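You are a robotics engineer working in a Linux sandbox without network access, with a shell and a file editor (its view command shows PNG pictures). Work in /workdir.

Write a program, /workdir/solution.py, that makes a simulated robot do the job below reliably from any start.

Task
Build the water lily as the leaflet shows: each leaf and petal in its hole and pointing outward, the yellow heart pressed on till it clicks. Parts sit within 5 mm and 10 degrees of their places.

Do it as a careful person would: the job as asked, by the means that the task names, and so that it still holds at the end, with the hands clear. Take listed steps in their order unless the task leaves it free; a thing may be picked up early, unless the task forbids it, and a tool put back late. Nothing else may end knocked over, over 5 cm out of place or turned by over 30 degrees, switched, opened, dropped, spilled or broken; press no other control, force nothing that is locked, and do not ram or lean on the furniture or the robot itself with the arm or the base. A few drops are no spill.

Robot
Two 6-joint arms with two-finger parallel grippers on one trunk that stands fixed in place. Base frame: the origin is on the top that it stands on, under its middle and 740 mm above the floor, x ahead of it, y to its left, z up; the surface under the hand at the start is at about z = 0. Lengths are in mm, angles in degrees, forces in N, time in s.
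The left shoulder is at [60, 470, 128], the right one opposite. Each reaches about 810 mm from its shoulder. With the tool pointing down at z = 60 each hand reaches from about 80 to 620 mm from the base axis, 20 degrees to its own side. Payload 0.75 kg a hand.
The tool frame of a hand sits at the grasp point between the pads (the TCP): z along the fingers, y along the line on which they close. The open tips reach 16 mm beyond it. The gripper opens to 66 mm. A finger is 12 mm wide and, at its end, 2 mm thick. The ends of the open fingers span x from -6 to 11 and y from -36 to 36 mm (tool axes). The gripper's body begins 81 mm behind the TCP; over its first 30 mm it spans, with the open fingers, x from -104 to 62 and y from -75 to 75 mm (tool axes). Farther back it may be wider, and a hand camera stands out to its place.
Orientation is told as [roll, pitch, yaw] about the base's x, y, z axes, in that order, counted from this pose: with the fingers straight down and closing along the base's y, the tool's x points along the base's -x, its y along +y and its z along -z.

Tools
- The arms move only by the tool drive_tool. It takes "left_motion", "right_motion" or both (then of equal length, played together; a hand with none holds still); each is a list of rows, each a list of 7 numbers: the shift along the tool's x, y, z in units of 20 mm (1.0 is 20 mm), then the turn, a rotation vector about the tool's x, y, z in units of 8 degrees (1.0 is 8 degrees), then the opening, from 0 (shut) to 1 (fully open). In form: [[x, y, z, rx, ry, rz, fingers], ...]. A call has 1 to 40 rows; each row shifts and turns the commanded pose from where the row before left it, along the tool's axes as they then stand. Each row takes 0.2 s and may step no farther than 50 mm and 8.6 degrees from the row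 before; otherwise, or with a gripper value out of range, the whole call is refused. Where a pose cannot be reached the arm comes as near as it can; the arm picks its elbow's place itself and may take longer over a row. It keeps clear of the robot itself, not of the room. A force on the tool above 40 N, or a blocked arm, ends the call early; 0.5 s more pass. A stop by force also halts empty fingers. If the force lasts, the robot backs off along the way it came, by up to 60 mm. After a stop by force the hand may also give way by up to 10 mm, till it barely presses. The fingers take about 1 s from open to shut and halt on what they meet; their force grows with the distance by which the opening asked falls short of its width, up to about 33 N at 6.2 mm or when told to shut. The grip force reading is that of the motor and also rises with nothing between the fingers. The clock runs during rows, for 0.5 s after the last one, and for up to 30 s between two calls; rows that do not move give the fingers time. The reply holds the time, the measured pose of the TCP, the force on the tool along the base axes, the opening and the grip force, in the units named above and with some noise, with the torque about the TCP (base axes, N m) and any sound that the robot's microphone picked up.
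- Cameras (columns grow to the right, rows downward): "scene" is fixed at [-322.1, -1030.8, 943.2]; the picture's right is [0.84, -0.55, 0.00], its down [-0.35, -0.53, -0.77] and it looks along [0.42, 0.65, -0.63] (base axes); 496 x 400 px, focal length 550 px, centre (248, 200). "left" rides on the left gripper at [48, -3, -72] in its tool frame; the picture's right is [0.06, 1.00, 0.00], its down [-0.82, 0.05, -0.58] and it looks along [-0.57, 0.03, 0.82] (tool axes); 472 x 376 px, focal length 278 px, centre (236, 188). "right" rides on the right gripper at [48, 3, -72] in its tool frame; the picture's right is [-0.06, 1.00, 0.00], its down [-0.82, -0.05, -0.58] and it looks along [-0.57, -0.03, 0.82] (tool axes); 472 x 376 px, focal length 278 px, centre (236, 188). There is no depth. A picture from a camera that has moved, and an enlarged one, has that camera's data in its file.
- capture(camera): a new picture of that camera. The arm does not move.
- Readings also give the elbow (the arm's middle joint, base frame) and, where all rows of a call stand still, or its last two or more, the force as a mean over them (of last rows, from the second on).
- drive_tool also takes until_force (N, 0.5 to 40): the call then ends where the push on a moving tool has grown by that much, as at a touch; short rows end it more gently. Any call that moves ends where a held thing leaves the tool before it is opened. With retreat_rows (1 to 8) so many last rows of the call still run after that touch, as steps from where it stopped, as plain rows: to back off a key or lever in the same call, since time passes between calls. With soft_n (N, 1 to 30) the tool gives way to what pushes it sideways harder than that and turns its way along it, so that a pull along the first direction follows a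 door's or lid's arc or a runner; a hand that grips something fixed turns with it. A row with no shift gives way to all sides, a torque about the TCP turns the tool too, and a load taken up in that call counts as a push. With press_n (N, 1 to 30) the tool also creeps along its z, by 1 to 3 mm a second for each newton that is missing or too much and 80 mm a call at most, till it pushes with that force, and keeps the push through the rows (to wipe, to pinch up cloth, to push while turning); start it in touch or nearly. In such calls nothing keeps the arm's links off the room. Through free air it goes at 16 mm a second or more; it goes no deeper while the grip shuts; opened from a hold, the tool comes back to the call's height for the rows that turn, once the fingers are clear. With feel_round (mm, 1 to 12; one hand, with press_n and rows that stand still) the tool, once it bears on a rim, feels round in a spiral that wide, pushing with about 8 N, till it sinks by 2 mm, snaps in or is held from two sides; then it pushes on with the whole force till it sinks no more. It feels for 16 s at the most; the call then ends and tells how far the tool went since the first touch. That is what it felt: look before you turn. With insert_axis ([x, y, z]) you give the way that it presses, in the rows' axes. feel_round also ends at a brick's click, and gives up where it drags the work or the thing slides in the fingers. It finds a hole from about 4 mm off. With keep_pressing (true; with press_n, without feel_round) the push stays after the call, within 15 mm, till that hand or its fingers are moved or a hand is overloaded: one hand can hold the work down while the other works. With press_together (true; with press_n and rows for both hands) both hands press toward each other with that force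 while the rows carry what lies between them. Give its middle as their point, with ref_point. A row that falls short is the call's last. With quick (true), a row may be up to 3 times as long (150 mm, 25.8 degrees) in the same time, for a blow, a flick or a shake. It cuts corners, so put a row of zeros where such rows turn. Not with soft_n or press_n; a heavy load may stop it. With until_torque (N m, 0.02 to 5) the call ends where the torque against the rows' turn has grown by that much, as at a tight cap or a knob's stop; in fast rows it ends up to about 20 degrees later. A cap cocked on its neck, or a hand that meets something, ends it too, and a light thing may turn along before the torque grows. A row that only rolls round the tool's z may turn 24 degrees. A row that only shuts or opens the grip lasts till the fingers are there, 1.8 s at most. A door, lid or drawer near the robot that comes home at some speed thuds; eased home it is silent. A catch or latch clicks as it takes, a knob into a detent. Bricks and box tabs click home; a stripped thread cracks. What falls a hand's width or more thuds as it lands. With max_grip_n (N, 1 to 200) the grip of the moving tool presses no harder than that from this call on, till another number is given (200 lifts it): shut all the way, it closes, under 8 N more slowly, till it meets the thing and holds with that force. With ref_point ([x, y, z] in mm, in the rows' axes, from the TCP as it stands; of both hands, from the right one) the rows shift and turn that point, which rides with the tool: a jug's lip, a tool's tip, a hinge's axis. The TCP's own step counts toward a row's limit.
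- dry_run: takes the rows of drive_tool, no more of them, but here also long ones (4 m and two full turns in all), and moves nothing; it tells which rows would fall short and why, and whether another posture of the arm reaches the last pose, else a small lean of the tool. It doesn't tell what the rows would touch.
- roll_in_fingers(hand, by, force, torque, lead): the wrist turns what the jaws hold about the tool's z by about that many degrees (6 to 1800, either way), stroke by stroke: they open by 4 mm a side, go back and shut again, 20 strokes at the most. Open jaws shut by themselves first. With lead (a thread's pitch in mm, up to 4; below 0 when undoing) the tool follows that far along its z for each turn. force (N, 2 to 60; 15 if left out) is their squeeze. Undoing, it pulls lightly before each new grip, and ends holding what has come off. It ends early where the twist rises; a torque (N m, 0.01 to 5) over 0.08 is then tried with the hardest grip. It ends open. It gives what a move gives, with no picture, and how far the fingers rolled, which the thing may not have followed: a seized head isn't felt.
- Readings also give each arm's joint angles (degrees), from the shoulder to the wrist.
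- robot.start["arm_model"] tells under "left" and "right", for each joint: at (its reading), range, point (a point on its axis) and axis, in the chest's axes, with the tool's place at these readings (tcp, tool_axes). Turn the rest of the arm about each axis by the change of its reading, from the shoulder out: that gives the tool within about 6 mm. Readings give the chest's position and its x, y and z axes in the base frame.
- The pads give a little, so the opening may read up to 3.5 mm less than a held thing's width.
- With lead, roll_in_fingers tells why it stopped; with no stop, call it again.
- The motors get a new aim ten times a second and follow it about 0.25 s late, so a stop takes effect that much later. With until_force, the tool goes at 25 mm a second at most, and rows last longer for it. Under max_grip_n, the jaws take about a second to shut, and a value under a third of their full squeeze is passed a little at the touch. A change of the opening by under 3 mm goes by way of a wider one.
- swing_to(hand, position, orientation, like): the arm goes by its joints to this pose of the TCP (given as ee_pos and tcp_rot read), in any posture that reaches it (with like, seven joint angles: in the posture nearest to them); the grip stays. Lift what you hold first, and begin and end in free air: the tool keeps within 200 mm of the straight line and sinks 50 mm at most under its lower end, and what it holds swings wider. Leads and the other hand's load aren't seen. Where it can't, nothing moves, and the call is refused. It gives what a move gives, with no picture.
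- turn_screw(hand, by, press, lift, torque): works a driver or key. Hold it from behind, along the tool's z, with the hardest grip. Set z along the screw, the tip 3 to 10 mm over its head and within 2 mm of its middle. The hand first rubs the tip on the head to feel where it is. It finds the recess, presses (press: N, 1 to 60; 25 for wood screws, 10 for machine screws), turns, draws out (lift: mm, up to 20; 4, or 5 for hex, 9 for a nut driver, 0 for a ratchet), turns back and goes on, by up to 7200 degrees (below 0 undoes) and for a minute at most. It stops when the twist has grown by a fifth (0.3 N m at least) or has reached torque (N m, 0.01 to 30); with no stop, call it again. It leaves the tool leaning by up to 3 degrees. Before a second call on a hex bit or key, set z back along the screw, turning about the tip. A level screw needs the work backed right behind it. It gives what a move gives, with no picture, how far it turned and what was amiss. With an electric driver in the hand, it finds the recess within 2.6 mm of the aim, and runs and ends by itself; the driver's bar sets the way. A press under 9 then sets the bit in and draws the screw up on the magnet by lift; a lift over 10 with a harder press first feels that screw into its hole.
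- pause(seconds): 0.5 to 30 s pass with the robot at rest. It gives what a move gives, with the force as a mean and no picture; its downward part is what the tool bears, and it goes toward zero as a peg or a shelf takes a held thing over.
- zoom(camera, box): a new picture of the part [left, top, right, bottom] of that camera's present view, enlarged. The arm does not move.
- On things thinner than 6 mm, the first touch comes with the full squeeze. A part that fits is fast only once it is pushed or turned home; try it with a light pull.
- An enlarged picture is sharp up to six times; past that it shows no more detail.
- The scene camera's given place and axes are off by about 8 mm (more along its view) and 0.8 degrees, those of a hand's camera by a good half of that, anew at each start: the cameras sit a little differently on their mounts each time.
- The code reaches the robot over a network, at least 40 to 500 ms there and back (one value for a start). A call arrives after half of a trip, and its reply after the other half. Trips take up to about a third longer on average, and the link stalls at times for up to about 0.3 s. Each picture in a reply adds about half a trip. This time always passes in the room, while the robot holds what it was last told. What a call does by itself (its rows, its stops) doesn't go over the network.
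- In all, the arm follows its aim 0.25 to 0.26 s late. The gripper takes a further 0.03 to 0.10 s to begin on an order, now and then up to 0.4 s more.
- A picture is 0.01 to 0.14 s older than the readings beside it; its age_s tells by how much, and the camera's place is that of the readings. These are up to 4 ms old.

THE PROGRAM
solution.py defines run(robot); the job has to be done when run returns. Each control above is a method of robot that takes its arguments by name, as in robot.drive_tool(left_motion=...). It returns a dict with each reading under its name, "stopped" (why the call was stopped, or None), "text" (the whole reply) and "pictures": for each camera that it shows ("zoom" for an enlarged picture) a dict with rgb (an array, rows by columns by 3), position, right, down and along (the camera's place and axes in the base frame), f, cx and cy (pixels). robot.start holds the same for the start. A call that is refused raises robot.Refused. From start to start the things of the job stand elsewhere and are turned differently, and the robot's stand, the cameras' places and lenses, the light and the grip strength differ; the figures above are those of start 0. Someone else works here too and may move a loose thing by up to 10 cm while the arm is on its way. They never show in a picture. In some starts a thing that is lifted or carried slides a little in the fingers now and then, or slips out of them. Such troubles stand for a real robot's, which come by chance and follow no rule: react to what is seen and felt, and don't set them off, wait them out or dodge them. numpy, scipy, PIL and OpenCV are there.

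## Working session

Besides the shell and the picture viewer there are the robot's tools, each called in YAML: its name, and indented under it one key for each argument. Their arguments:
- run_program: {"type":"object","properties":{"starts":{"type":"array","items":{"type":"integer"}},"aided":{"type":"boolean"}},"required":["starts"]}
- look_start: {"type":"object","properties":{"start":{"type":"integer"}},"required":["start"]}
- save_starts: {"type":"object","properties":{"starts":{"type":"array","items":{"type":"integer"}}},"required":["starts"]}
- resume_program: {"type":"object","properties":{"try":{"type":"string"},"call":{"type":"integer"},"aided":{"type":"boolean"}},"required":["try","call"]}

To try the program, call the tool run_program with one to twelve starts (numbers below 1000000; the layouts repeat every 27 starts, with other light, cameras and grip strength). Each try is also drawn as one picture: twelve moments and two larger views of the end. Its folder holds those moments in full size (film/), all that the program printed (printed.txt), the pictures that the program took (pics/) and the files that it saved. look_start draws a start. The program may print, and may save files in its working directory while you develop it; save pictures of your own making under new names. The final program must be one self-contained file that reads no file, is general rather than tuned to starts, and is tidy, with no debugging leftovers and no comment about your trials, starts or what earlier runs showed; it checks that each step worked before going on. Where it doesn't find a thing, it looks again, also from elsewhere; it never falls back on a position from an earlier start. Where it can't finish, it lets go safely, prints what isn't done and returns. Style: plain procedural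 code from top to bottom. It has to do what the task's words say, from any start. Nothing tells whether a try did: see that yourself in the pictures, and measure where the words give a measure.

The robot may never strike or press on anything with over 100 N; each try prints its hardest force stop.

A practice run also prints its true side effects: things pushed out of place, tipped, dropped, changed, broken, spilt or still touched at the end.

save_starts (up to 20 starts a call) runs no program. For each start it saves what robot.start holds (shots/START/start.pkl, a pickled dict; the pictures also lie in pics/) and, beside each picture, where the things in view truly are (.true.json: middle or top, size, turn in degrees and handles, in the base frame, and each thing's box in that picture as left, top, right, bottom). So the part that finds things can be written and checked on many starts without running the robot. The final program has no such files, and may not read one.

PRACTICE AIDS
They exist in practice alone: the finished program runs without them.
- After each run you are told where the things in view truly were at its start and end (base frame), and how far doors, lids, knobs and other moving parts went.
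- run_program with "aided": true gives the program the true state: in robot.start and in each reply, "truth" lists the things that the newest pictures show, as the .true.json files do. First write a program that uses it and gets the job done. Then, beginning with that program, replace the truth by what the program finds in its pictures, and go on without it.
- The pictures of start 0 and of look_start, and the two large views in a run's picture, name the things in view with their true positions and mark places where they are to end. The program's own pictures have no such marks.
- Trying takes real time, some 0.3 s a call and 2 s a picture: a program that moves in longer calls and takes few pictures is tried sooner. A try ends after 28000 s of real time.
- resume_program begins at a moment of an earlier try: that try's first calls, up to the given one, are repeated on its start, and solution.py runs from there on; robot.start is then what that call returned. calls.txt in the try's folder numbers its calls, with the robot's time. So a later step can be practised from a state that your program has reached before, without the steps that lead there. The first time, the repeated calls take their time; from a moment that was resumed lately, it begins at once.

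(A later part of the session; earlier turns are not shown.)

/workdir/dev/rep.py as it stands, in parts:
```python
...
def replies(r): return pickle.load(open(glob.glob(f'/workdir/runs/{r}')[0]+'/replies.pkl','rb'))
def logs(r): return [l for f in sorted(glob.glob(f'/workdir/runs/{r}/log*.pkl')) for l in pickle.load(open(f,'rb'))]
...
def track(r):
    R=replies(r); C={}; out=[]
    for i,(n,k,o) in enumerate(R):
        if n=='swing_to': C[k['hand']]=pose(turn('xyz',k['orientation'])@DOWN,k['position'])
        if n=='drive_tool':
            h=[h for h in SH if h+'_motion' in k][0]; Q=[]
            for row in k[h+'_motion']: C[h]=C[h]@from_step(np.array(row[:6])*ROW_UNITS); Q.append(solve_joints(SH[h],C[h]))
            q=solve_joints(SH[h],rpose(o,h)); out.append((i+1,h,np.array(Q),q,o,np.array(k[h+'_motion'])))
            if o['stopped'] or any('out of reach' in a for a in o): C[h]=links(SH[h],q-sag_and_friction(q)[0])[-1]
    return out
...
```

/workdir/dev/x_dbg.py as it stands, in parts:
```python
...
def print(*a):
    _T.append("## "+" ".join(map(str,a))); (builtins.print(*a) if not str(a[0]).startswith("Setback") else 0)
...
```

```bash
cd /workdir/dev; cat > t1.py <<'E'
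from rep import *
np.set_printoptions(precision=1,suppress=True,linewidth=200)
T=track('012_start6')
R=replies('012_start6')
for i,h,Q,q,o,rows in T:
    if i>=208: print(i,h,len(Q),Q[0],Q[-1],q,np.round(o[h+'_ee_pos']),[ (a,str(b)[:200]) for a,b in o.items() if 'out of reach' in a])
for i in range(218,240):
    if R[i][0]=='swing_to': print(i+1,R[i][1]['hand'],R[i][2]['right_joint angles'])
L=logs('012_start6')
for l in L[:68]: print(l['text'][:120])
E
python t1.py | cut -c1-330
```

```text
209 right 3 [  13.2   25.8  109.3   79.3   45.  -122.3] [  13.2   25.8  109.3   79.3   45.  -122.3] [  13.3   26.6  109.9   79.    44.8 -122.7] [ 488. -226.   30.] []
210 right 8 [  13.9   26.7  108.6   79.5   44.6 -122.3] [  16.    29.2  106.4   80.7   42.8 -121.5] [  16.    30.4  106.6   80.6   42.8 -121.6] [ 496. -206.   14.] []
211 right 3 [  16.    29.5  106.1   80.4   43.2 -121.6] [  16.    29.5  106.1   80.5   43.1 -121.6] [  16.    30.4  106.7   80.2   43.1 -121.5] [ 494. -206.   14.] []
212 right 3 [  16.    29.5  106.1   80.5   43.1 -121.6] [  16.    29.5  106.1   80.5   43.1 -121.6] [  16.    30.4  106.7   80.2   43.1 -121.6] [ 494. -206.   14.] []
213 right 7 [  16.    28.3  105.7   79.7   43.4 -120.5] [  16.    26.   105.7   76.6   43.8 -116.2] [  16.    27.   106.5   76.7   43.6 -116.6] [ 494. -206.   39.] []
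214 right 8 [  16.    24.4  106.    76.9   43.6 -116.7] [  16.    19.1  105.9   76.9   43.6 -116.7] [  16.    20.3  106.5   76.8   43.5 -116.9] [ 501. -204.   96.] []
216 right 35 [  17.4   17.2  105.    74.7   44.2 -116. ] [ 92.   53.   48.6 -61.1  82.7 -76. ] [ 91.9  54.   49.4 -60.7  82.5 -76.1] [213. 108.  87.] []
217 right 8 [ 92.1  53.8  49.4 -61.   82.2 -75.5] [ 92.   55.   49.7 -61.4  81.2 -73.3] [ 92.   56.3  50.3 -61.1  81.1 -73.4] [212. 108.  59.] []
218 right 3 [ 92.   55.   49.7 -61.4  81.2 -73.3] [ 92.   55.   49.7 -61.4  81.2 -73.3] [ 92.   56.3  50.3 -61.1  81.1 -73.4] [212. 108.  59.] []
219 right 7 [ 92.6  54.1  49.1 -61.   81.6 -73.8] [ 94.3  54.2  48.6 -60.6  83.9 -73.9] [ 93.7  55.8  49.4 -60.3  83.2 -73.7] [195. 108.  67.] [('right hand out of reach, approached as far as the arm can', "row 4 (row 4: the arm would meet the robot's body; short by 3.0 mm and 0.0 degrees)")]
221 right 7 [ 94.4  53.   48.  -60.3  83.7 -74. ] [ 96.   53.3  47.  -60.   86.1 -74.3] [ 94.4  54.2  48.  -60.   83.8 -74.8] [188. 113.  90.] [('right hand out of reach, approached as far as the arm can', "row 2 (row 2: the arm would meet the robot's body; short by 6.0 mm and 0.0 degrees)")]
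223 right 7 [ 95.   51.4  46.4 -60.   84.3 -75.3] [ 96.6  51.9  45.3 -59.8  86.9 -75.6] [ 95.2  52.7  46.9 -59.8  84.7 -75.1] [180. 115. 111.] [('right hand out of reach, approached as far as the arm can', "row 2 (row 2: the arm would meet the robot's body; short by 7.0 mm and 0.0 degrees)")]
225 right 7 [ 95.8  49.9  45.1 -59.9  85.3 -75.5] [ 97.4  50.5  43.8 -59.8  87.8 -76. ] [ 95.8  51.   45.9 -59.7  85.1 -75.4] [173. 118. 132.] [('right hand out of reach, approached as far as the arm can', "row 2 (row 2: the arm would meet the robot's body; short by 7.0 mm and 0.0 degrees)")]
228 right 35 [ 93.7  46.5  47.8 -58.8  84.9 -74. ] [ -0.  -50.1 124.3   0.   84.8  -0. ] [  7.8 -42.4 119.   -4.7  84.9  -5.3] [ 257. -459.  270.] [('right hand out of reach, approached as far as the arm can', 'row 29 (row 29: joint 4, 6 at its end (1 is at the shoulder); short by 4.0 mm and 2.0 degrees)')]
231 right 7 [  5.9 -44.3 120.1  -3.3  84.9  -3.9] [ -0.  -50.1 124.3   0.   84.8  -0. ] [  7.4 -42.9 119.1  -4.4  84.9  -4.9] [ 256. -460.  271.] [('right hand out of reach, approached as far as the arm can', 'row 1 (row 1: joint 4, 6 at its end (1 is at the shoulder); short by 6.0 mm and 2.0 degrees)')]
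234 right 7 [  5.6 -44.8 120.2  -3.5  84.9  -3.5] [ -0.  -50.1 124.3   0.   84.8  -0. ] [  7.3 -43.  119.2  -4.8  85.   -4.6] [ 255. -462.  271.] [('right hand out of reach, approached as far as the arm can', 'row 1 (row 1: joint 4, 6 at its end (1 is at the shoulder); short by 7.0 mm and 3.0 degrees)')]
237 right 7 [  5.5 -44.8 120.2  -3.6  84.9  -3.4] [ -0.  -50.1 124.3   0.   84.8  -0. ] [  6.9 -43.4 119.2  -4.6  85.2  -4.6] [ 254. -463.  272.] [('right hand out of reach, approached as far as the arm can', 'row 1 (row 1: joint 4, 6 at its end (1 is at the shoulder); short by 6.0 mm and 2.0 degrees)')]
240 right 7 [  5.2 -45.1 120.2  -3.5  84.9  -3.4] [ -0.  -50.1 124.3   0.   84.8  -0. ] [  6.6 -43.6 119.3  -4.9  85.2  -4.5] [ 253. -465.  273.] [('right hand out of reach, approached as far as the arm can', 'row 1 (row 1: joint 4, 6 at its end (1 is at the shoulder); short by 7.0 mm and 3.0 degrees)')]
220 left [93.8, 55.8, 0.0, 49.4, -60.3, 83.2, -73.7]
222 left [94.4, 54.3, 0.0, 47.9, -60.1, 83.8, -74.9]
224 left [95.2, 52.7, 0.0, 46.9, -59.9, 84.7, -75.1]
226 left [95.8, 51.0, 0.0, 45.9, -59.7, 85.1, -75.4]
227 right [95.5, 50.2, 0.0, 46.6, 120.2, -84.7, 104.5]
229 left [7.8, -42.4, 0.0, 119.1, 175.5, -85.0, 174.7]
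230 right [7.7, -42.4, 0.0, 119.1, 175.7, -84.9, 174.7]
232 left [7.4, -42.9, 0.0, 119.2, 175.4, -85.0, 175.2]
233 right [7.3, -42.9, 0.0, 119.2, 175.6, -85.0, 175.2]
235 left [7.3, -43.0, 0.0, 119.2, 175.1, -85.0, 175.4]
236 right [7.2, -43.0, 0.0, 119.2, 175.3, -85.0, 175.4]
238 left [6.8, -43.4, 0.0, 119.3, 175.4, -85.2, 175.3]
239 right [6.8, -43.4, 0.0, 119.3, 175.6, -85.2, 175.4]
0 c32 t86 survey 14
1 c34 t88 sight pad 0.93/289 [382. 50. 0.] tilt 1
2 c37 t98 sight petal board 0.95/175 [370. 333. 1.] tilt 1
3 c40 t108 sight leaf board 0.95/223 [ 341. -250. -5.] tilt 2
4 c43 t119 sight leaf board 0.86/190 [ 339. -241. -0.] tilt 0
5 c45 t123 sight pad 0.95/276 [370. 50. -0.] tilt 0
6 c47 t127 sight pad 0.96/269 [370. 49. -0.] tilt 0
7 c49 t134 sight leaf board 0.91/195 [ 339. -240. -0.] tilt 0
8 c51 t138 sight leaf board 0.90/209 [ 339. -241. 0.] tilt 0
9 c53 t144 sight pad 0.94/268 [371. 49. 0.] tilt 0
10 c56 t157 sight petal board 0.90/138 [376. 339. 1.] tilt 0
11 c58 t161 sight pad 0.94/271 [385. 47. 1.] tilt 0
12 c60 t165 sight pad 0.96/273 [377. 45. -1.] tilt 0
13 c62 t169 sight petal board 0.92/126 [372. 340. -0.] tilt 0
14 c64 t177 sight petal board 0.94/138 [373. 340. 0.] tilt 0
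15 c66 t181 sight pad 0.95/285 [379. 45. -0.] tilt 0
16 c68 t186 inspect large petal 0.93/74 [169. 82. 11.] tilt 39
17 c70 t191 inspect large petal 0.90/160 [169. 82. 12.] tilt 39
18 c72 t195 inspect large petal 0.95/73 [165. 171. 12.] tilt 39
19 c74 t200 inspect large petal 0.90/158 [165. 171. 12.] tilt 39
20 c76 t205 inspect large petal 0.94/75 [182. 349. 12.] tilt 39
21 c78 t209 inspect large petal 0.88/155 [182. 349. 13.] tilt 40
22 c80 t214 inspect large petal 0.97/75 [243. 455. 12.] tilt 39
23 c82 t218 inspect large petal 0.93/160 [243. 455. 12.] tilt 39
24 c84 t223 inspect large petal 0.96/75 [420. 404. 20.] tilt 39
25 c86 t228 inspect large petal 0.92/160 [420. 404. 21.] tilt 40
26 c89 t238 inspect leaf 0.94/68 [ 378. -236. 22.] tilt 28
27 c91 t243 inspect leaf 0.83/136 [ 378. -236. 22.] tilt 28
28 c93 t249 inspect leaf 0.95/64 [ 450. -352. 21.] tilt 27
29 c95 t253 inspect leaf 0.90/138 [ 450. -352. 21.] tilt 27
30 c97 t257 inspect leaf 0.87/65 [ 504. -197. 16.] tilt 174
31 c99 t261 inspect leaf 0.74/145 [ 503. -197. 16.] tilt 174
32 c102 t271 inspect heart 0.99/49 [416. 182. -1.] tilt 5
33 c104 t275 inspect heart 0.91/111 [417. 185. 0.] tilt 1
34 c106 t280 inspect small petal 0.92/65 [216. -95. 8.] tilt 59
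35 c108 t286 inspect small petal 0.88/141 [216. -95. 8.] tilt 60
36 c111 t297 inspect small petal 0.81/74 [ 299. -390. 16.] tilt 146
37 c113 t301 inspect small petal 0.79/141 [ 299. -390. 16.] tilt 145
38 c115 t306 inspect small petal 0.94/65 [229. -11. 10.] tilt 60
39 c117 t311 inspect small petal 0.92/139 [229. -11. 10.] tilt 60
40 c119 t316 inspect small petal 0.93/67 [ 184. -292. 9.] tilt 59
41 c121 t320 inspect small petal 0.86/130 [ 184. -293. 10.] tilt 60
42 c123 t325 inspect small petal 0.95/67 [ 292. -431. 10.] tilt 60
43 c125 t329 inspect small petal 0.93/136 [ 292. -431. 11.] tilt 60
44 c125 t329 PICK leaf right [ 450. -352. 21.] tilt 27 cost 0.7 lean 4 camera side -1.0
45 c128 t337 check part 0.92/65 [ 0.1 -0.1 0.3 0.2 -0.1 -0. ]
46 c130 t339 check part 0.93/66 [-0.2 -0.3 0.1 -0.4 -0.1 -0. ]
47 c132 t343 grasp miss [ 0.3 0.3 -0.5 -0.2 0.2 -0.1]
48 c136 t349 check hold 0.85/29 [-0.3 0.7 0.3 -0. 0.1 0. ]
49 c136 t349 deliver seat 2 cost 0.5
50 c139 t363 check hold 0.96/28 [-0.1 0.1 -0. -0.1 0. 0.2]
51 c139 t363 check pad 0.96/113 [-0.2 0.1 0.1 0. 0. -0.1]
52 c141 t366 check hold 0.92/28 [ 0. 0. 0. -0. 0. 0.1]
53 c141 t366 check pad 0.96/93 [ 0.2 0.1 -0.1 0. -0.1 0.1]
54 c148 t375 peg at [-0.2 -0.3 16.9]
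55 c149 t377 peg at [ 0.4 1.5 12.1]
56 c150 t379 peg ends [ 0.5 1.6 11.8] aim -1
57 c152 t381 check hold 0.91/28 [ 0. -0.1 0.1 -0. 0. 0.1]
58 c152 t381 check pad 0.96/89 [ 0.8 0.8 0.1 -0. -0.1 -0.2]
59 c159 t390 peg at [ 1. -0.1 15.5]
60 c160 t392 peg at [-0.6 -1.3 8.5]
61 c161 t394 peg ends [-0.2 -0.3 0.4] aim -1
62 c166 t402 pad after 0.94/256 [ 0.6 0.8 0.1 -0.1 0.1 -0.1]
63 c166 t402 seated 2 0.91/59 [ 0.2 0.2 -0.4 -0.7 0.3 0.1]
64 c166 t402 PICK leaf right [ 378. -236. 22.] tilt 28 cost 14.7 lean 34 camera side -0.8
65 c169 t408 check part 0.86/71 [-0.1 0.2 0. 0.1 0.1 0. ]
66 c171 t411 check part 0.82/69 [ 0.2 -0.5 0.1 -0.1 0. -0.1]
67 c180 t423 grasp miss [-0.3 -0.8 2.1 -0.2 0.2 -0.1]
```

```bash
cd /workdir; grep -v "check \|sight \|peg at\|pad after" runs/012_start10/trace.txt | cut -c1-150 | awk 'NR>29' | head -120
```

```text
44 c126 t359 inspect small petal 0.48/71 [193. 365. 16.] tilt 157
45 c128 t363 inspect small petal 0.39/124 [193. 365. 6.] tilt 101
46 c131 t374 inspect small petal 0.96/67 [452. -74. 18.] tilt 68
47 c133 t378 inspect small petal 0.93/132 [452. -74. 18.] tilt 68
48 c135 t384 inspect small petal 0.94/65 [ 446. -293. 10.] tilt 60
49 c137 t388 inspect small petal 0.93/134 [ 446. -293. 10.] tilt 60
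50 c137 t388 PICK leaf left [188. -69. 14.] tilt 20 cost 1.8 lean 4 camera side 1.0
53 c145 t411 grasp miss [-0.5 -0.3 0.4 -0.1 -0.2 0.3]
55 c149 t417 deliver seat 0 cost 0.7
62 c156 t432 peg ends [ 0.6 -0.1 -0.3] aim -1
64 c161 t442 seated 0 0.92/60 [ 0.1 0.2 -0.8 -0.2 0.1 0. ]
65 c161 t442 PICK leaf left [283. -81. 21.] tilt 20 cost 2.9 lean 29 camera side -0.9
68 c175 t468 grasp miss [-0.4 -1. -1.3 0.2 0. -0.2]
70 c179 t474 deliver seat 1 cost 4.1
77 c189 t495 peg ends [-0.4 0.3 0.4] aim -1
79 c194 t505 seated 1 0.86/59 [ 0.2 0.3 -0.5 -0.9 0.7 0.1]
80 c194 t505 PICK leaf right [ 243. -360. 14.] tilt 20 cost 8.1 lean 19 camera side 0.9
83 c203 t531 grasp miss [-0. 0.3 -0.2 -0. 0.1 0. ]
85 c207 t538 deliver seat 2 cost inf
86 c207 t538 lay down 0.4 [172. -36. 14.]
87 c214 t557 inspect leaf 0.96/60 [172. -36. 13.] tilt 19
88 c216 t561 inspect leaf 0.88/138 [171. -35. 14.] tilt 20
89 c216 t561 PICK leaf left [171. -35. 14.] tilt 20 cost 1.1 lean 4 camera side -1.0
92 c228 t591 grasp miss [-0.4 -0.3 -0.3 -0.3 0.1 0. ]
94 c232 t598 deliver seat 2 cost 0.3
101 c241 t618 peg ends [-0.4 -0. 0.4] aim -1
103 c246 t628 seated 2 0.95/59 [ 0.1 0.2 -0.9 -0.2 0.7 0.4]
104 c246 t628 PICK large petal left [191. 210. 12.] tilt 39 cost 1.3 lean 12 camera side -1.0
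107 c255 t643 grasp miss [ 0.6 0.3 -1. 0.3 -0.1 -0.3]
109 c259 t649 deliver seat 3 cost 1.3
116 c266 t668 peg ends [0.1 0.1 0. ] aim -1
118 c271 t677 seated 3 0.94/64 [ 0. 0.1 0.4 -0.1 0. -0.1]
119 c273 t680 inspect large petal 0.31/33 [352. 200. -4.] tilt 18
120 c279 t692 survey 3
121 c281 t695 inspect large petal 0.78/79 [193. 364. 15.] tilt 157
122 c283 t699 inspect large petal 0.73/166 [194. 364. 17.] tilt 159
123 c283 t699 PICK large petal left [297. 601. 13.] tilt 40 cost 1.3 lean 12 camera side -1.0
126 c291 t714 grasp miss [-0.9 -0.1 0. 0.1 -0.1 -0. ]
128 c295 t720 deliver seat 6 cost 0.7
135 c303 t738 peg ends [ 1. -0.9 0.2] aim -1
137 c308 t749 seated 6 0.97/46 [-0. -0. 0.4 0.4 0.1 0.1]
138 c308 t749 PICK large petal left [437. 491. 20.] tilt 46 cost 1.8 lean 17 camera side -1.0
141 c316 t764 grasp miss [-0.6 -0.4 -0.7 -0.3 -0.2 0. ]
143 c320 t770 deliver seat 4 cost 1.3
150 c331 t795 peg ends [-0.4 0.1 0.4] aim -1
152 c336 t804 seated 4 0.92/64 [-0. 0.1 0.2 -0.7 -0.1 0.1]
153 c336 t804 PICK large petal left [440. 391. 20.] tilt 47 cost 1.9 lean 12 camera side -1.0
156 c345 t826 grasp miss [ 0.2 -0.9 -0.4 0.1 -0.2 0.1]
158 c349 t832 deliver seat 5 cost 0.7
165 c358 t854 peg ends [ 3.8 -4.4 12.8] aim -1
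170 c364 t864 peg ends [-0.5 -0.3 -0.1] aim -1
172 c369 t874 seated 5 0.92/64 [0.1 0. 0.1 0.1 0.3 0.2]
173 c369 t874 PICK large petal left [194. 364. 17.] tilt 159 cost 72.1 lean 178 camera side -1.0
   c373 note: ["row 6 (row 6: the arm would meet the robot's body; short by 14.0 mm and 5.0 degrees)"]
## Setback: the left arm fell short.
175 c377 t893 PICK large petal left [193. 365. 17.] tilt 158 cost 77.2 lean 168 camera side -1.0
   c381 note: ["row 7 (row 7: the arm would meet the robot's body; short by 5.0 mm and 1.0 degrees)"]
## Setback: the left arm fell short.
177 c385 t907 PICK large petal left [193. 365. 17.] tilt 158 cost 78.7 lean 178 camera side 1.0
   c389 note: ["row 7 (row 7: the arm would meet the robot's body; short by 14.0 mm and 5.0 degrees)"]
## Setback: the left arm fell short.
179 c393 t927 PICK large petal left [193. 365. 16.] tilt 158 cost 81.1 lean 168 camera side 1.0
   c397 note: ["row 5 (row 5: the arm would meet the robot's body; short by 4.0 mm and 1.0 degrees)"]
## Setback: the left arm fell short.
181 c401 t940 PICK large petal left [193. 365. 16.] tilt 158 cost 85.3 lean 158 camera side 0.9
184 c409 t955 grasp miss [-0.6 -0.4 0.5 0. -0.2 -0.1]
186 c413 t961 deliver seat 7 cost inf
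187 c413 t961 lay down 75.6 [223. 587. 60.]
## Setback: the left arm stopped in row 6 (left hand): the arm was blocked (arm near the robot's body); the commanded pose is now the measured one.
189 c466 t1110 survey 20
190 c469 t1121 inspect large petal 0.36/75 [ 646. -488. 42.] tilt 164
191 c471 t1124 inspect large petal 0.33/70 [ 623. -459. 37.] tilt 83
192 c473 t1128 inspect large petal 0.26/42 [ 710. -481. 19.] tilt 99
193 c475 t1132 inspect large petal 0.27/78 [ 633. -476. 54.] tilt 131
194 c477 t1136 inspect large petal 0.34/76 [ 631. -488. 28.] tilt 148
195 c479 t1140 inspect large petal 0.35/53 [ 691. -468. -15.] tilt 61
## Setback: no large petal is to be seen.
197 c530 t1285 survey 23
198 c533 t1297 inspect large petal 0.35/73 [ 635. -492. 32.] tilt 83
199 c535 t1301 inspect large petal 0.34/76 [ 638. -473. 33.] tilt 148
200 c537 t1305 inspect large petal 0.34/77 [ 630. -480. 27.] tilt 149
201 c539 t1308 inspect large petal 0.25/37 [ 717. -460. 25.] tilt 111
202 c541 t1312 inspect large petal 0.35/53 [ 696. -482. -11.] tilt 66
203 c543 t1316 inspect large petal 0.30/51 [ 603. -522. -6.] tilt 58
## Setback: no large petal is to be seen.
205 c599 t1462 survey 25
206 c601 t1467 inspect large petal 0.33/69 [ 654. -487. -22.] tilt 36
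207 c603 t1471 inspect large petal 0.31/64 [ 662. -471. 1.] tilt 15
208 c605 t1475 inspect large petal 0.34/61 [ 644. -470. 41.] tilt 131
209 c607 t1479 inspect large petal 0.28/52 [ 639. -394. 5.] tilt 91
210 c609 t1484 inspect large petal 0.29/65 [ 673. -523. 16.] tilt 78
211 c611 t1488 inspect large petal 0.35/53 [ 692. -469. -11.] tilt 62
## Setback: no large petal is to be seen.
## Not done: ['large petal', 'small petal', 'small petal', 'small petal', 'small petal', 'small petal', 'heart'] False
real 1370 cpu 145 sim 1499 calls 614
```

```bash
cd /workdir/dev; python rep.py 012_start10 121 122 174 183 185; ls ../runs/012_start10 ../runs/012_start10/film
```

```text
../runs/012_start10:
calls.txt
film
film.png
log00.pkl
log01.pkl
log02.pkl
log03.pkl
log04.pkl
log05.pkl
pics
printed.txt
replies.pkl
solution.py
trace.txt

../runs/012_start10/film:
00_0s.png
01_36s.png
02_103s.png
03_164s.png
04_241s.png
05_345s.png
06_530s.png
07_732s.png
08_918s.png
09_1081s.png
10_1343s.png
11_1499s.png
```

View /workdir/tmp/m.png

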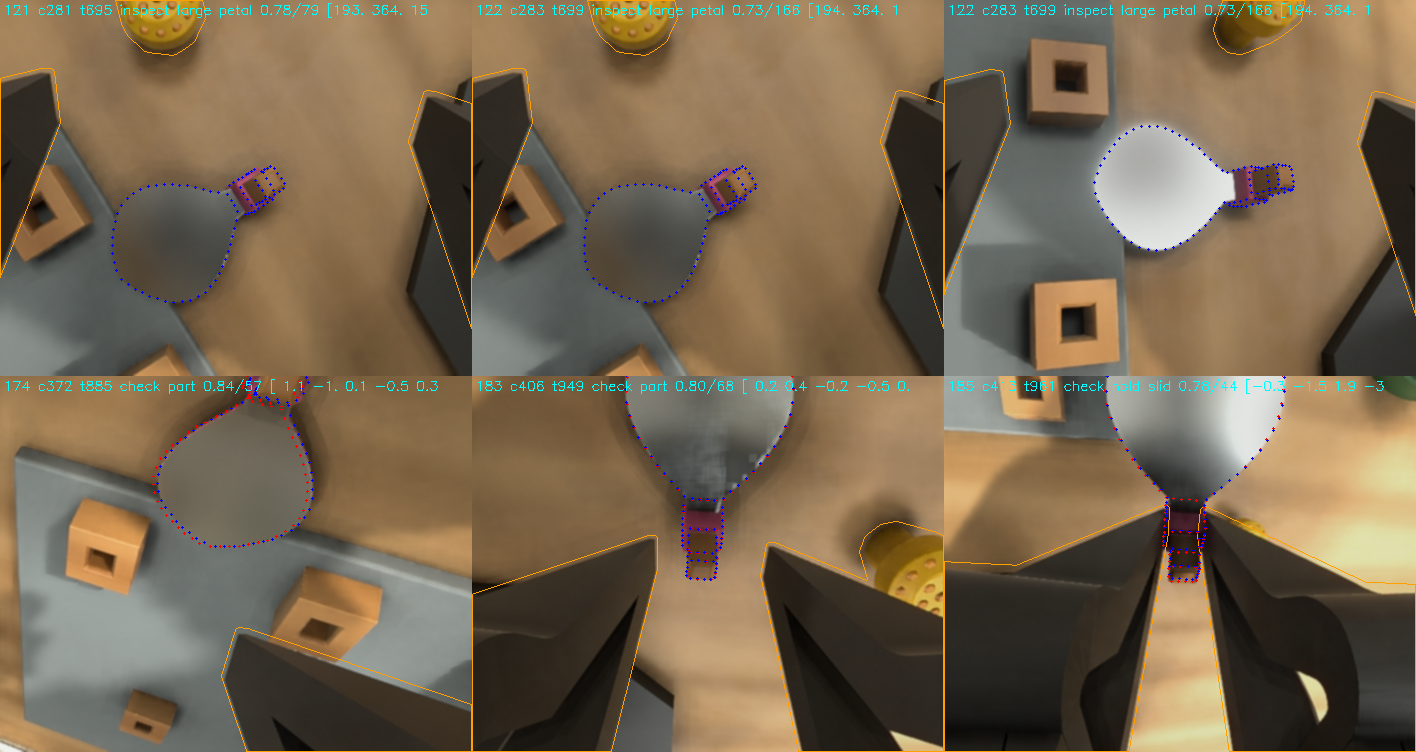

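```bash
cd /workdir; for s in 0 3 11; do echo "=== $s"; grep "PICK\|##\|lay down\|note\|survey\|real" runs/012_start$s/trace.txt | sed 's/ camera side/ cs/; s/  */ /g' | cut -d' ' -f1,3- | cut -c1-110; done
```

```text
=== 0
0 t75 survey 13
46 t330 PICK leaf right [ 218. -191. 13.] tilt 19 cost 0.4 lean 4 cs -1.0
61 t375 PICK leaf right [ 442. -381. 21.] tilt 19 cost 0.4 lean 4 cs -1.0
76 t425 PICK leaf right [ 282. -461. 17.] tilt 92 cost 19.8 lean 90 cs 0.9
82 t448 lay down 10.1 [ 79. -643. 22.]
85 t478 PICK leaf right [ 85. -628. 9.] tilt 88 cost 27.2 lean 90 cs -0.9
91 t500 lay down 18.6 [ 83. -639. 21.]
94 t522 PICK leaf right [ 97. -626. 9.] tilt 88 cost 27.4 lean 90 cs -0.9
100 t543 lay down 17.9 [ 104. -707. 21.]
103 t567 PICK leaf right [ 97. -692. 8.] tilt 88 cost 19.2 lean 90 cs -0.8
109 t591 lay down 6.8 [ 54. -118. 26.]
112 t622 PICK leaf right [ 71. -90. 8.] tilt 89 cost 29.4 lean 90 cs -0.9
118 t650 lay down 17.6 [ 529. -493. 21.]
121 t676 PICK leaf right [ 538. -477. 9.] tilt 92 cost 19.3 lean 90 cs -0.9
127 t702 lay down 10.1 [ 108. -114. 22.]
130 t733 PICK leaf right [ 120. -107. 7.] tilt 88 cost 24.0 lean 90 cs -1.0
136 t764 lay down 16.4 [ 115. -138. 22.]
139 t790 PICK leaf right [ 101. -138. 8.] tilt 88 cost 21.7 lean 90 cs -1.0
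145 t816 lay down 11.5 [ 147. -186. 26.]
148 t838 PICK leaf right [ 135. -201. 8.] tilt 88 cost 20.8 lean 90 cs -1.0
154 t862 lay down 11.8 [ 58. -114. 26.]
157 t890 PICK leaf right [ 74. -100. 8.] tilt 88 cost 25.2 lean 90 cs 0.9
163 t912 lay down 16.9 [ 115. -138. 22.]
166 t941 PICK leaf right [ 100. -138. 9.] tilt 88 cost 20.7 lean 90 cs -1.0
172 t964 lay down 11.7 [ 58. -114. 26.]
175 t992 PICK leaf right [ 70. -102. 7.] tilt 88 cost 28.5 lean 90 cs -0.9
181 t1022 lay down 17.5 [ 115. -163. 21.]
184 t1049 PICK leaf right [ 102. -166. 8.] tilt 88 cost 21.6 lean 90 cs -1.0
190 t1075 lay down 11.8 [ 115. -138. 26.]
193 t1098 PICK leaf right [ 93. -143. 7.] tilt 88 cost 23.0 lean 90 cs -1.0
199 t1122 lay down 11.7 [ 115. -138. 26.]
202 t1146 PICK leaf right [ 98. -142. 9.] tilt 88 cost 20.9 lean 90 cs -1.0
208 t1170 lay down 11.4 [ 58. -114. 19.]
211 t1198 PICK leaf right [ 72. -104. 8.] tilt 88 cost 25.6 lean 90 cs -0.9
217 t1226 lay down 18.0 [ 529. -493. 21.]
220 t1251 PICK leaf right [ 534. -480. 8.] tilt 88 cost 20.5 lean 90 cs -0.9
226 t1276 lay down 10.2 [ 115. -138. 22.]
229 t1302 PICK leaf right [ 97. -139. 9.] tilt 88 cost 20.4 lean 90 cs -1.0
235 t1323 lay down 11.6 [ 58. -114. 26.]
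238 t1350 PICK leaf right [ 78. -97. 8.] tilt 88 cost 24.4 lean 90 cs 0.9
244 t1374 lay down 17.4 [ 83. -639. 22.]
247 t1408 PICK leaf right [ 92. -631. 8.] tilt 88 cost 25.9 lean 90 cs -0.9
253 t1431 lay down 18.4 [ 77. -675. 21.]
256 t1455 PICK leaf right [ 73. -657. 9.] tilt 88 cost 20.7 lean 90 cs -0.8
262 t1477 lay down 7.1 [ 76. -157. 25.]
264 t1505 survey 2
267 t1512 PICK leaf right [ 57. -188. 16.] tilt 174 cost 27.0 lean 119 cs -0.5
273 t1547 lay down 15.6 [ 204. -193. 48.]
276 t1570 PICK leaf right [ 208. -195. 13.] tilt 20 cost 0.6 lean 1 cs -1.0
291 t1624 PICK large petal left [125. 188. 12.] tilt 39 cost 6.1 lean 18 cs 1.0
306 t1698 PICK large petal left [326. 413. 12.] tilt 39 cost 9.0 lean 37 cs 0.8
312 t1730 lay down 1.3 [132. 63. 13.]
315 t1754 PICK large petal right [133. 62. 12.] tilt 39 cost 2.0 lean 12 cs -1.0
330 t1808 PICK large petal left [276. 277. 20.] tilt 39 cost 9.0 lean 37 cs 0.8
336 t1838 lay down 1.3 [132. 63. 13.]
339 t1860 PICK large petal right [133. 63. 11.] tilt 39 cost 2.0 lean 12 cs -1.0
355 t1925 PICK large petal left [302. 146. 21.] tilt 40 cost 9.0 lean 37 cs 0.8
361 t1952 lay down 1.3 [127. -8. 13.]
364 t1974 PICK large petal right [126. -8. 12.] tilt 39 cost 2.0 lean 12 cs -1.0
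379 t2030 PICK large petal left [404. 28. 9.] tilt 91 cost 20.4 lean 90 cs -1.0
385 t2065 lay down 10.8 [165. 165. 21.]
388 t2089 PICK large petal right [163. 164. 13.] tilt 40 cost 3.5 lean 2 cs 1.0
403 t2152 PICK small petal right [ 203. -364. 12.] tilt 53 cost 2.3 lean 21 cs -0.9
418 t2194 PICK small petal right [ 356. -563. 12.] tilt 61 cost 3.1 lean 26 cs -0.9
433 t2246 PICK small petal right [201. -74. 10.] tilt 60 cost 4.0 lean 26 cs -0.9
448 t2300 PICK small petal right [ 471. -287. 10.] tilt 60 cost 10.0 lean 61 cs 0.5
454 t2329 lay down 3.0 [251. -32. 11.]
457 t2352 PICK small petal right [252. -32. 10.] tilt 60 cost 3.0 lean 16 cs -1.0
472 t2409 PICK small petal right [ 236. -573. 10.] tilt 60 cost 11.2 lean 61 cs 0.5
478 t2431 lay down 4.2 [251. -32. 11.]
481 t2455 PICK small petal right [252. -31. 11.] tilt 61 cost 4.3 lean 16 cs -1.0
496 t2506 PICK heart left [428. 279. 8.] tilt 1 cost 2.8 lean 30 cs -0.3
 note: ['snap']
## done: [] True
real cpu 383 sim 2994 calls 1369
=== 3
0 t90 survey 15
49 t397 PICK leaf left [254. 54. 14.] tilt 20 cost 0.5 lean 4 cs -1.0
64 t448 PICK leaf right [ 93. -281. 15.] tilt 20 cost 5.5 lean 39 cs -0.8
79 t500 PICK leaf right [ 296. -155. 22.] tilt 19 cost 8.6 lean 14 cs 1.0
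85 t528 lay down 1.1 [240. -13. 14.]
88 t555 PICK leaf left [240. -13. 13.] tilt 20 cost 1.8 lean 4 cs 1.0
105 t615 PICK large petal left [460. 345. 20.] tilt 39 cost 1.3 lean 12 cs -1.0
120 t670 PICK large petal left [187. 201. 13.] tilt 40 cost 1.4 lean 7 cs -1.0
135 t722 PICK large petal left [442. 492. 20.] tilt 46 cost 1.8 lean 17 cs -1.0
150 t784 PICK large petal left [148. 280. 12.] tilt 38 cost 2.0 lean 22 cs -0.9
165 t838 PICK large petal left [292. 495. 20.] tilt 47 cost 3.4 lean 32 cs -0.8
## the left arm stopped in row 8 (left hand): the held thing left the tool; the commanded pose is now the meas
171 t880 PICK large petal left [279. 485. 20.] tilt 46 cost 5.0 lean 22 cs -0.9
187 t935 PICK small petal left [310. 163. 10.] tilt 60 cost 2.9 lean 21 cs -0.9
203 t1015 survey 6
216 t1060 PICK small petal right [ 472. -123. 10.] tilt 52 cost 4.7 lean 21 cs -0.9
233 t1156 survey 4
247 t1202 PICK small petal left [187. -59. 10.] tilt 60 cost 6.4 lean 26 cs 0.9
263 t1274 survey 4
277 t1322 PICK small petal right [ 302. -369. 10.] tilt 60 cost 10.0 lean 61 cs 0.5
283 t1346 lay down 3.0 [251. 7. 11.]
286 t1384 survey 2
289 t1397 PICK small petal left [251. 7. 9.] tilt 59 cost 3.6 lean 16 cs -1.0
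304 t1463 PICK small petal right [ 208. -231. 17.] tilt 146 cost 36.4 lean 166 cs 1.0
310 t1494 lay down 21.5 [ 101. -182. 42.]
313 t1526 PICK small petal left [ 100. -181. 10.] tilt 60 cost 6.2 lean 6 cs 1.0
 note: ["row 31 (row 31: the arm would meet the robot's body; short by 34.0 mm and 4.0 degrees)"]
## the left arm fell short.
315 t1555 PICK small petal left [ 101. -184. 9.] tilt 60 cost 8.7 lean 6 cs 1.0
 note: ["row 31 (row 31: the arm would meet the robot's body; short by 30.0 mm and 4.0 degrees)"]
## the left arm fell short.
317 t1574 PICK small petal left [ 102. -184. 9.] tilt 60 cost 11.7 lean 6 cs 1.0
 note: ["row 31 (row 31: the arm would meet the robot's body; short by 32.0 mm and 4.0 degrees)"]
## the left arm fell short.
319 t1592 PICK small petal right [ 101. -184. 9.] tilt 60 cost 13.2 lean 61 cs 0.5
325 t1620 lay down 5.5 [179. 18. 11.]
328 t1651 PICK small petal left [180. 17. 10.] tilt 59 cost 6.1 lean 6 cs 1.0
343 t1723 PICK heart left [312. 380. 8.] tilt 1 cost 0.5 lean 15 cs -1.0
 note: ['snap']
## done: [] True
real cpu 400 sim 2558 calls 1199
=== 11
0 t96 survey 17
44 t348 PICK leaf right [ 250. -320. 22.] tilt 25 cost 0.6 lean 9 cs -1.0
59 t400 PICK leaf right [112. 87. 13.] tilt 20 cost 1.6 lean 24 cs -0.9
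74 t448 PICK leaf right [ 444. -275. 9.] tilt 89 cost 18.8 lean 90 cs -0.9
## the right arm stopped in row 7 (right hand): the held thing left the tool; the commanded pose is now the me
80 t488 PICK leaf right [ 443. -276. 9.] tilt 92 cost 19.3 lean 90 cs 0.9
86 t513 lay down 10.0 [ 33. 214. 22.]
89 t546 PICK leaf left [ 18. 220. 9.] tilt 89 cost 19.3 lean 90 cs 0.9
95 t568 lay down 8.6 [ 47. 114. 31.]
97 t594 survey 2
100 t603 PICK leaf left [ 18. 102. 6.] tilt 90 cost 28.9 lean 90 cs 0.9
106 t630 lay down 16.7 [ 33. 114. 22.]
109 t654 PICK leaf left [ 14. 124. 8.] tilt 88 cost 24.4 lean 90 cs -1.0
115 t683 lay down 16.3 [ 83. 114. 22.]
118 t705 PICK leaf left [ 70. 121. 9.] tilt 88 cost 24.0 lean 90 cs -1.0
124 t728 lay down 18.1 [ 4. 193. 22.]
127 t749 PICK leaf left [ -1. 206. 8.] tilt 88 cost 18.9 lean 90 cs -0.8
133 t771 lay down 6.8 [ 47. 114. 25.]
136 t796 PICK leaf left [ 30. 104. 8.] tilt 89 cost 26.6 lean 90 cs -0.9
142 t822 lay down 20.5 [ 33. 114. 29.]
145 t852 PICK leaf left [ 12. 120. 8.] tilt 88 cost 25.2 lean 90 cs -0.9
151 t873 lay down 17.1 [551. 368. 21.]
154 t897 PICK leaf left [544. 358. 9.] tilt 88 cost 23.2 lean 90 cs 1.0
160 t918 lay down 16.2 [ 83. 114. 22.]
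163 t944 PICK leaf left [ 74. 122. 9.] tilt 88 cost 23.7 lean 90 cs -1.0
169 t968 lay down 17.1 [ 33. 114. 22.]
172 t990 PICK leaf left [ 22. 123. 9.] tilt 88 cost 25.0 lean 90 cs -0.9
178 t1012 lay down 17.0 [ 33. 114. 21.]
181 t1034 PICK leaf left [ 16. 114. 8.] tilt 88 cost 27.5 lean 90 cs -0.9
187 t1055 lay down 17.3 [ 4. 168. 21.]
## the left arm stopped in row 8 (left hand): the held thing left the tool; the commanded pose is now the meas
189 t1083 survey 3
192 t1090 PICK leaf left [-23. 246. 8.] tilt 88 cost 20.0 lean 90 cs -0.9
198 t1114 lay down 10.3 [ 40. 213. 22.]
201 t1137 PICK leaf left [ 56. 216. 9.] tilt 88 cost 20.7 lean 90 cs -1.0
207 t1160 lay down 11.6 [ 40. 213. 26.]
210 t1183 PICK leaf left [ 58. 220. 8.] tilt 88 cost 20.8 lean 90 cs -1.0
216 t1208 lay down 11.5 [ 40. 213. 27.]
219 t1231 PICK leaf left [ 59. 217. 8.] tilt 88 cost 21.6 lean 90 cs -1.0
225 t1258 lay down 11.5 [ 40. 213. 27.]
228 t1282 PICK leaf left [ 63. 217. 8.] tilt 88 cost 20.9 lean 90 cs -1.0
234 t1305 lay down 11.5 [ 40. 213. 27.]
237 t1329 PICK leaf left [ 59. 217. 8.] tilt 89 cost 20.2 lean 90 cs -1.0
243 t1357 lay down 11.5 [ 40. 213. 27.]
246 t1380 PICK leaf left [ 59. 218. 8.] tilt 88 cost 21.0 lean 90 cs -1.0
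252 t1405 lay down 11.5 [ 40. 213. 28.]
255 t1428 PICK leaf left [ 60. 211. 8.] tilt 88 cost 21.0 lean 90 cs -1.0
261 t1452 lay down 11.5 [ 40. 213. 27.]
263 t1477 survey 2
266 t1484 PICK leaf left [ 67. 225. 8.] tilt 88 cost 20.6 lean 90 cs -1.0
272 t1506 lay down 11.6 [ 40. 213. 26.]
275 t1529 PICK leaf left [ 63. 219. 8.] tilt 88 cost 21.3 lean 90 cs -1.0
281 t1552 lay down 11.4 [ 40. 213. 27.]
284 t1575 PICK leaf left [ 64. 215. 8.] tilt 88 cost 21.3 lean 90 cs -1.0
## the left arm stopped in row 8 (left hand): the held thing left the tool; the commanded pose is now the meas
289 t1611 survey 2
292 t1618 PICK leaf left [ 68. 237. 9.] tilt 92 cost 19.2 lean 90 cs 0.9
298 t1645 lay down 8.5 [453. 625. 30.]
300 t1679 survey 3
303 t1687 PICK leaf left [447. 667. 17.] tilt 174 cost 33.6 lean 134 cs 0.7
309 t1712 lay down 22.2 [447. 614. 53.]
312 t1738 PICK leaf left [441. 621. 14.] tilt 20 cost 0.4 lean 9 cs -1.0
327 t1784 PICK large petal left [349. 319. 23.] tilt 3 cost 0.1 lean 2 cs -1.0
342 t1831 PICK large petal left [401. 204. 12.] tilt 39 cost 1.3 lean 12 cs -1.0
357 t1876 PICK large petal left [ 23. 312. 12.] tilt 39 cost 1.3 lean 12 cs -1.0
372 t1929 PICK large petal left [184. 219. 12.] tilt 39 cost 1.4 lean 17 cs -1.0
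387 t1970 PICK large petal left [242. 358. 21.] tilt 39 cost 2.2 lean 12 cs -1.0
402 t2017 PICK small petal right [ 342. -432. 10.] tilt 60 cost 3.5 lean 21 cs -0.9
417 t2073 PICK small petal right [155. -78. 10.] tilt 60 cost 3.6 lean 21 cs -0.9
432 t2122 PICK small petal right [ 370. -106. 11.] tilt 52 cost 4.6 lean 26 cs -0.9
447 t2172 PICK small petal left [ 167. -213. 11.] tilt 52 cost 7.9 lean 6 cs -1.0
462 t2231 PICK small petal left [151. 16. 11.] tilt 61 cost 10.0 lean 61 cs 0.5
468 t2252 lay down 3.0 [ 77. 125. 11.]
471 t2276 PICK small petal left [ 76. 125. 9.] tilt 59 cost 2.9 lean 16 cs -1.0
486 t2326 PICK heart left [259. 196. -1.] tilt 0 cost 0.0 lean 0 cs -1.0
 note: ['snap']
## done: [] True
real cpu 271 sim 2379 calls 1108
```

```bash
cd /workdir; for s in 8 12 14 17 19 26; do echo "=== $s"; grep -E "PICK.*tilt ([7-9][0-9]|1[0-9][0-9]) |##|note|survey|real" runs/012_start$s/trace.txt | sed 's/ camera side/ cs/; s/  */ /g' | cut -d' ' -f1,3- | cut -c1-100 | head -34; done
```

```text
=== 8
0 t98 survey 15
261 t1191 PICK small petal left [ 160. -133. 7.] tilt 90 cost 92.4 lean 144 cs -0.8
 note: ["row 18 (row 18: the arm would meet the robot's body; short by 8.0 mm and 3.0 degrees)"]
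## the left arm fell short.
263 t1212 PICK small petal right [ 160. -133. 5.] tilt 90 cost 98.4 lean 144 cs -0.8
272 t1277 PICK small petal right [ 84. -136. 16.] tilt 146 cost 36.1 lean 161 cs -0.9
 note: ['snap']
## done: [] True
real cpu 143 sim 1459 calls 660
=== 12
0 t87 survey 15
113 t649 survey 3
137 t754 survey 3
162 t861 survey 2
187 t973 survey 5
199 t1111 survey 15
## no large petal is to be seen.
209 t1277 survey 19
216 t1324 PICK large petal left [452. 451. 16.] tilt 90 cost 17.3 lean 90 cs -0.9
323 t1814 PICK small petal right [ 385. -331. 7.] tilt 91 cost 88.5 lean 144 cs -0.8
332 t1873 PICK small petal left [ 64. 125. 14.] tilt 145 cost 34.5 lean 161 cs -0.9
 note: ['snap']
## done: [] True
real cpu 216 sim 2058 calls 867
=== 14
0 t110 survey 17
## the left arm stopped in row 8 (left hand): the held thing left the tool; the commanded pose is no
191 t1023 survey 2
222 t1153 survey 2
256 t1303 survey 2
278 t1430 survey 2
297 t1514 PICK small petal left [393. -89. 16.] tilt 78 cost 36.8 lean 90 cs 0.9
## the fingers did not get round a small petal.
301 t1554 PICK small petal left [393. -89. 16.] tilt 79 cost 41.2 lean 90 cs -0.8
## the left arm stopped in row 8 (left hand): the held thing left the tool; the commanded pose is no
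330 t1729 survey 3
333 t1738 PICK heart left [472. 142. 32.] tilt 138 cost 24.2 lean 105 cs 0.0
341 t1818 survey 3
344 t1828 PICK heart right [267. 76. 36.] tilt 179 cost 49.5 lean 135 cs 0.7
353 t1883 PICK heart right [104. -74. 8.] tilt 75 cost 14.1 lean 75 cs 0.1
 note: ['snap']
## done: [] True
real cpu 406 sim 3113 calls 1240
=== 17
0 t85 survey 15
120 t667 survey 3
146 t768 survey 3
 note: ["row 3 (row 3: the arm would meet the robot's body; short by 10.0 mm and 3.0 degrees)"]
## the left arm fell short.
## the fingers did not get round a large petal.
172 t927 survey 3
189 t994 survey 3
216 t1116 survey 4
228 t1263 survey 16
## no large petal is to be seen.
236 t1419 survey 18
## no large petal is to be seen.
244 t1584 survey 22
## no large petal is to be seen.
252 t1760 survey 25
## no large petal is to be seen.
260 t1905 survey 16
## no large petal is to be seen.
268 t2059 survey 19
 note: ['snap']
## done: [] True
real cpu 262 sim 2708 calls 1163
=== 19
0 t86 survey 13
122 t723 survey 2
147 t839 survey 3
173 t965 survey 5
185 t1024 PICK large petal left [477. 274. 17.] tilt 165 cost 28.7 lean 137 cs -0.7
194 t1088 survey 2
212 t1163 survey 2
225 t1324 survey 16
## no large petal is to be seen.
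233 t1470 survey 18
241 t1518 PICK large petal left [214. 479. 17.] tilt 161 cost 84.8 lean 168 cs -1.0
 note: ["row 18 (row 18: the arm would meet the robot's body; short by 10.0 mm and 3.0 degrees)"]
## the left arm fell short.
243 t1537 PICK large petal left [215. 479. 17.] tilt 161 cost 91.6 lean 158 cs -0.9
252 t1582 PICK large petal left [539. 475. 16.] tilt 165 cost 33.9 lean 147 cs -0.8
 note: ['snap']
## done: [] True
real cpu 414 sim 3160 calls 1297
=== 26
0 t77 survey 14
262 t1153 PICK small petal right [ 202. -163. 9.] tilt 90 cost 19.8 lean 90 cs -0.9
291 t1282 PICK heart left [329. 615. 8.] tilt 75 cost 3.2 lean 30 cs 0.6
 note: ['snap']
## done: [] True
real cpu 140 sim 1346 calls 630
```

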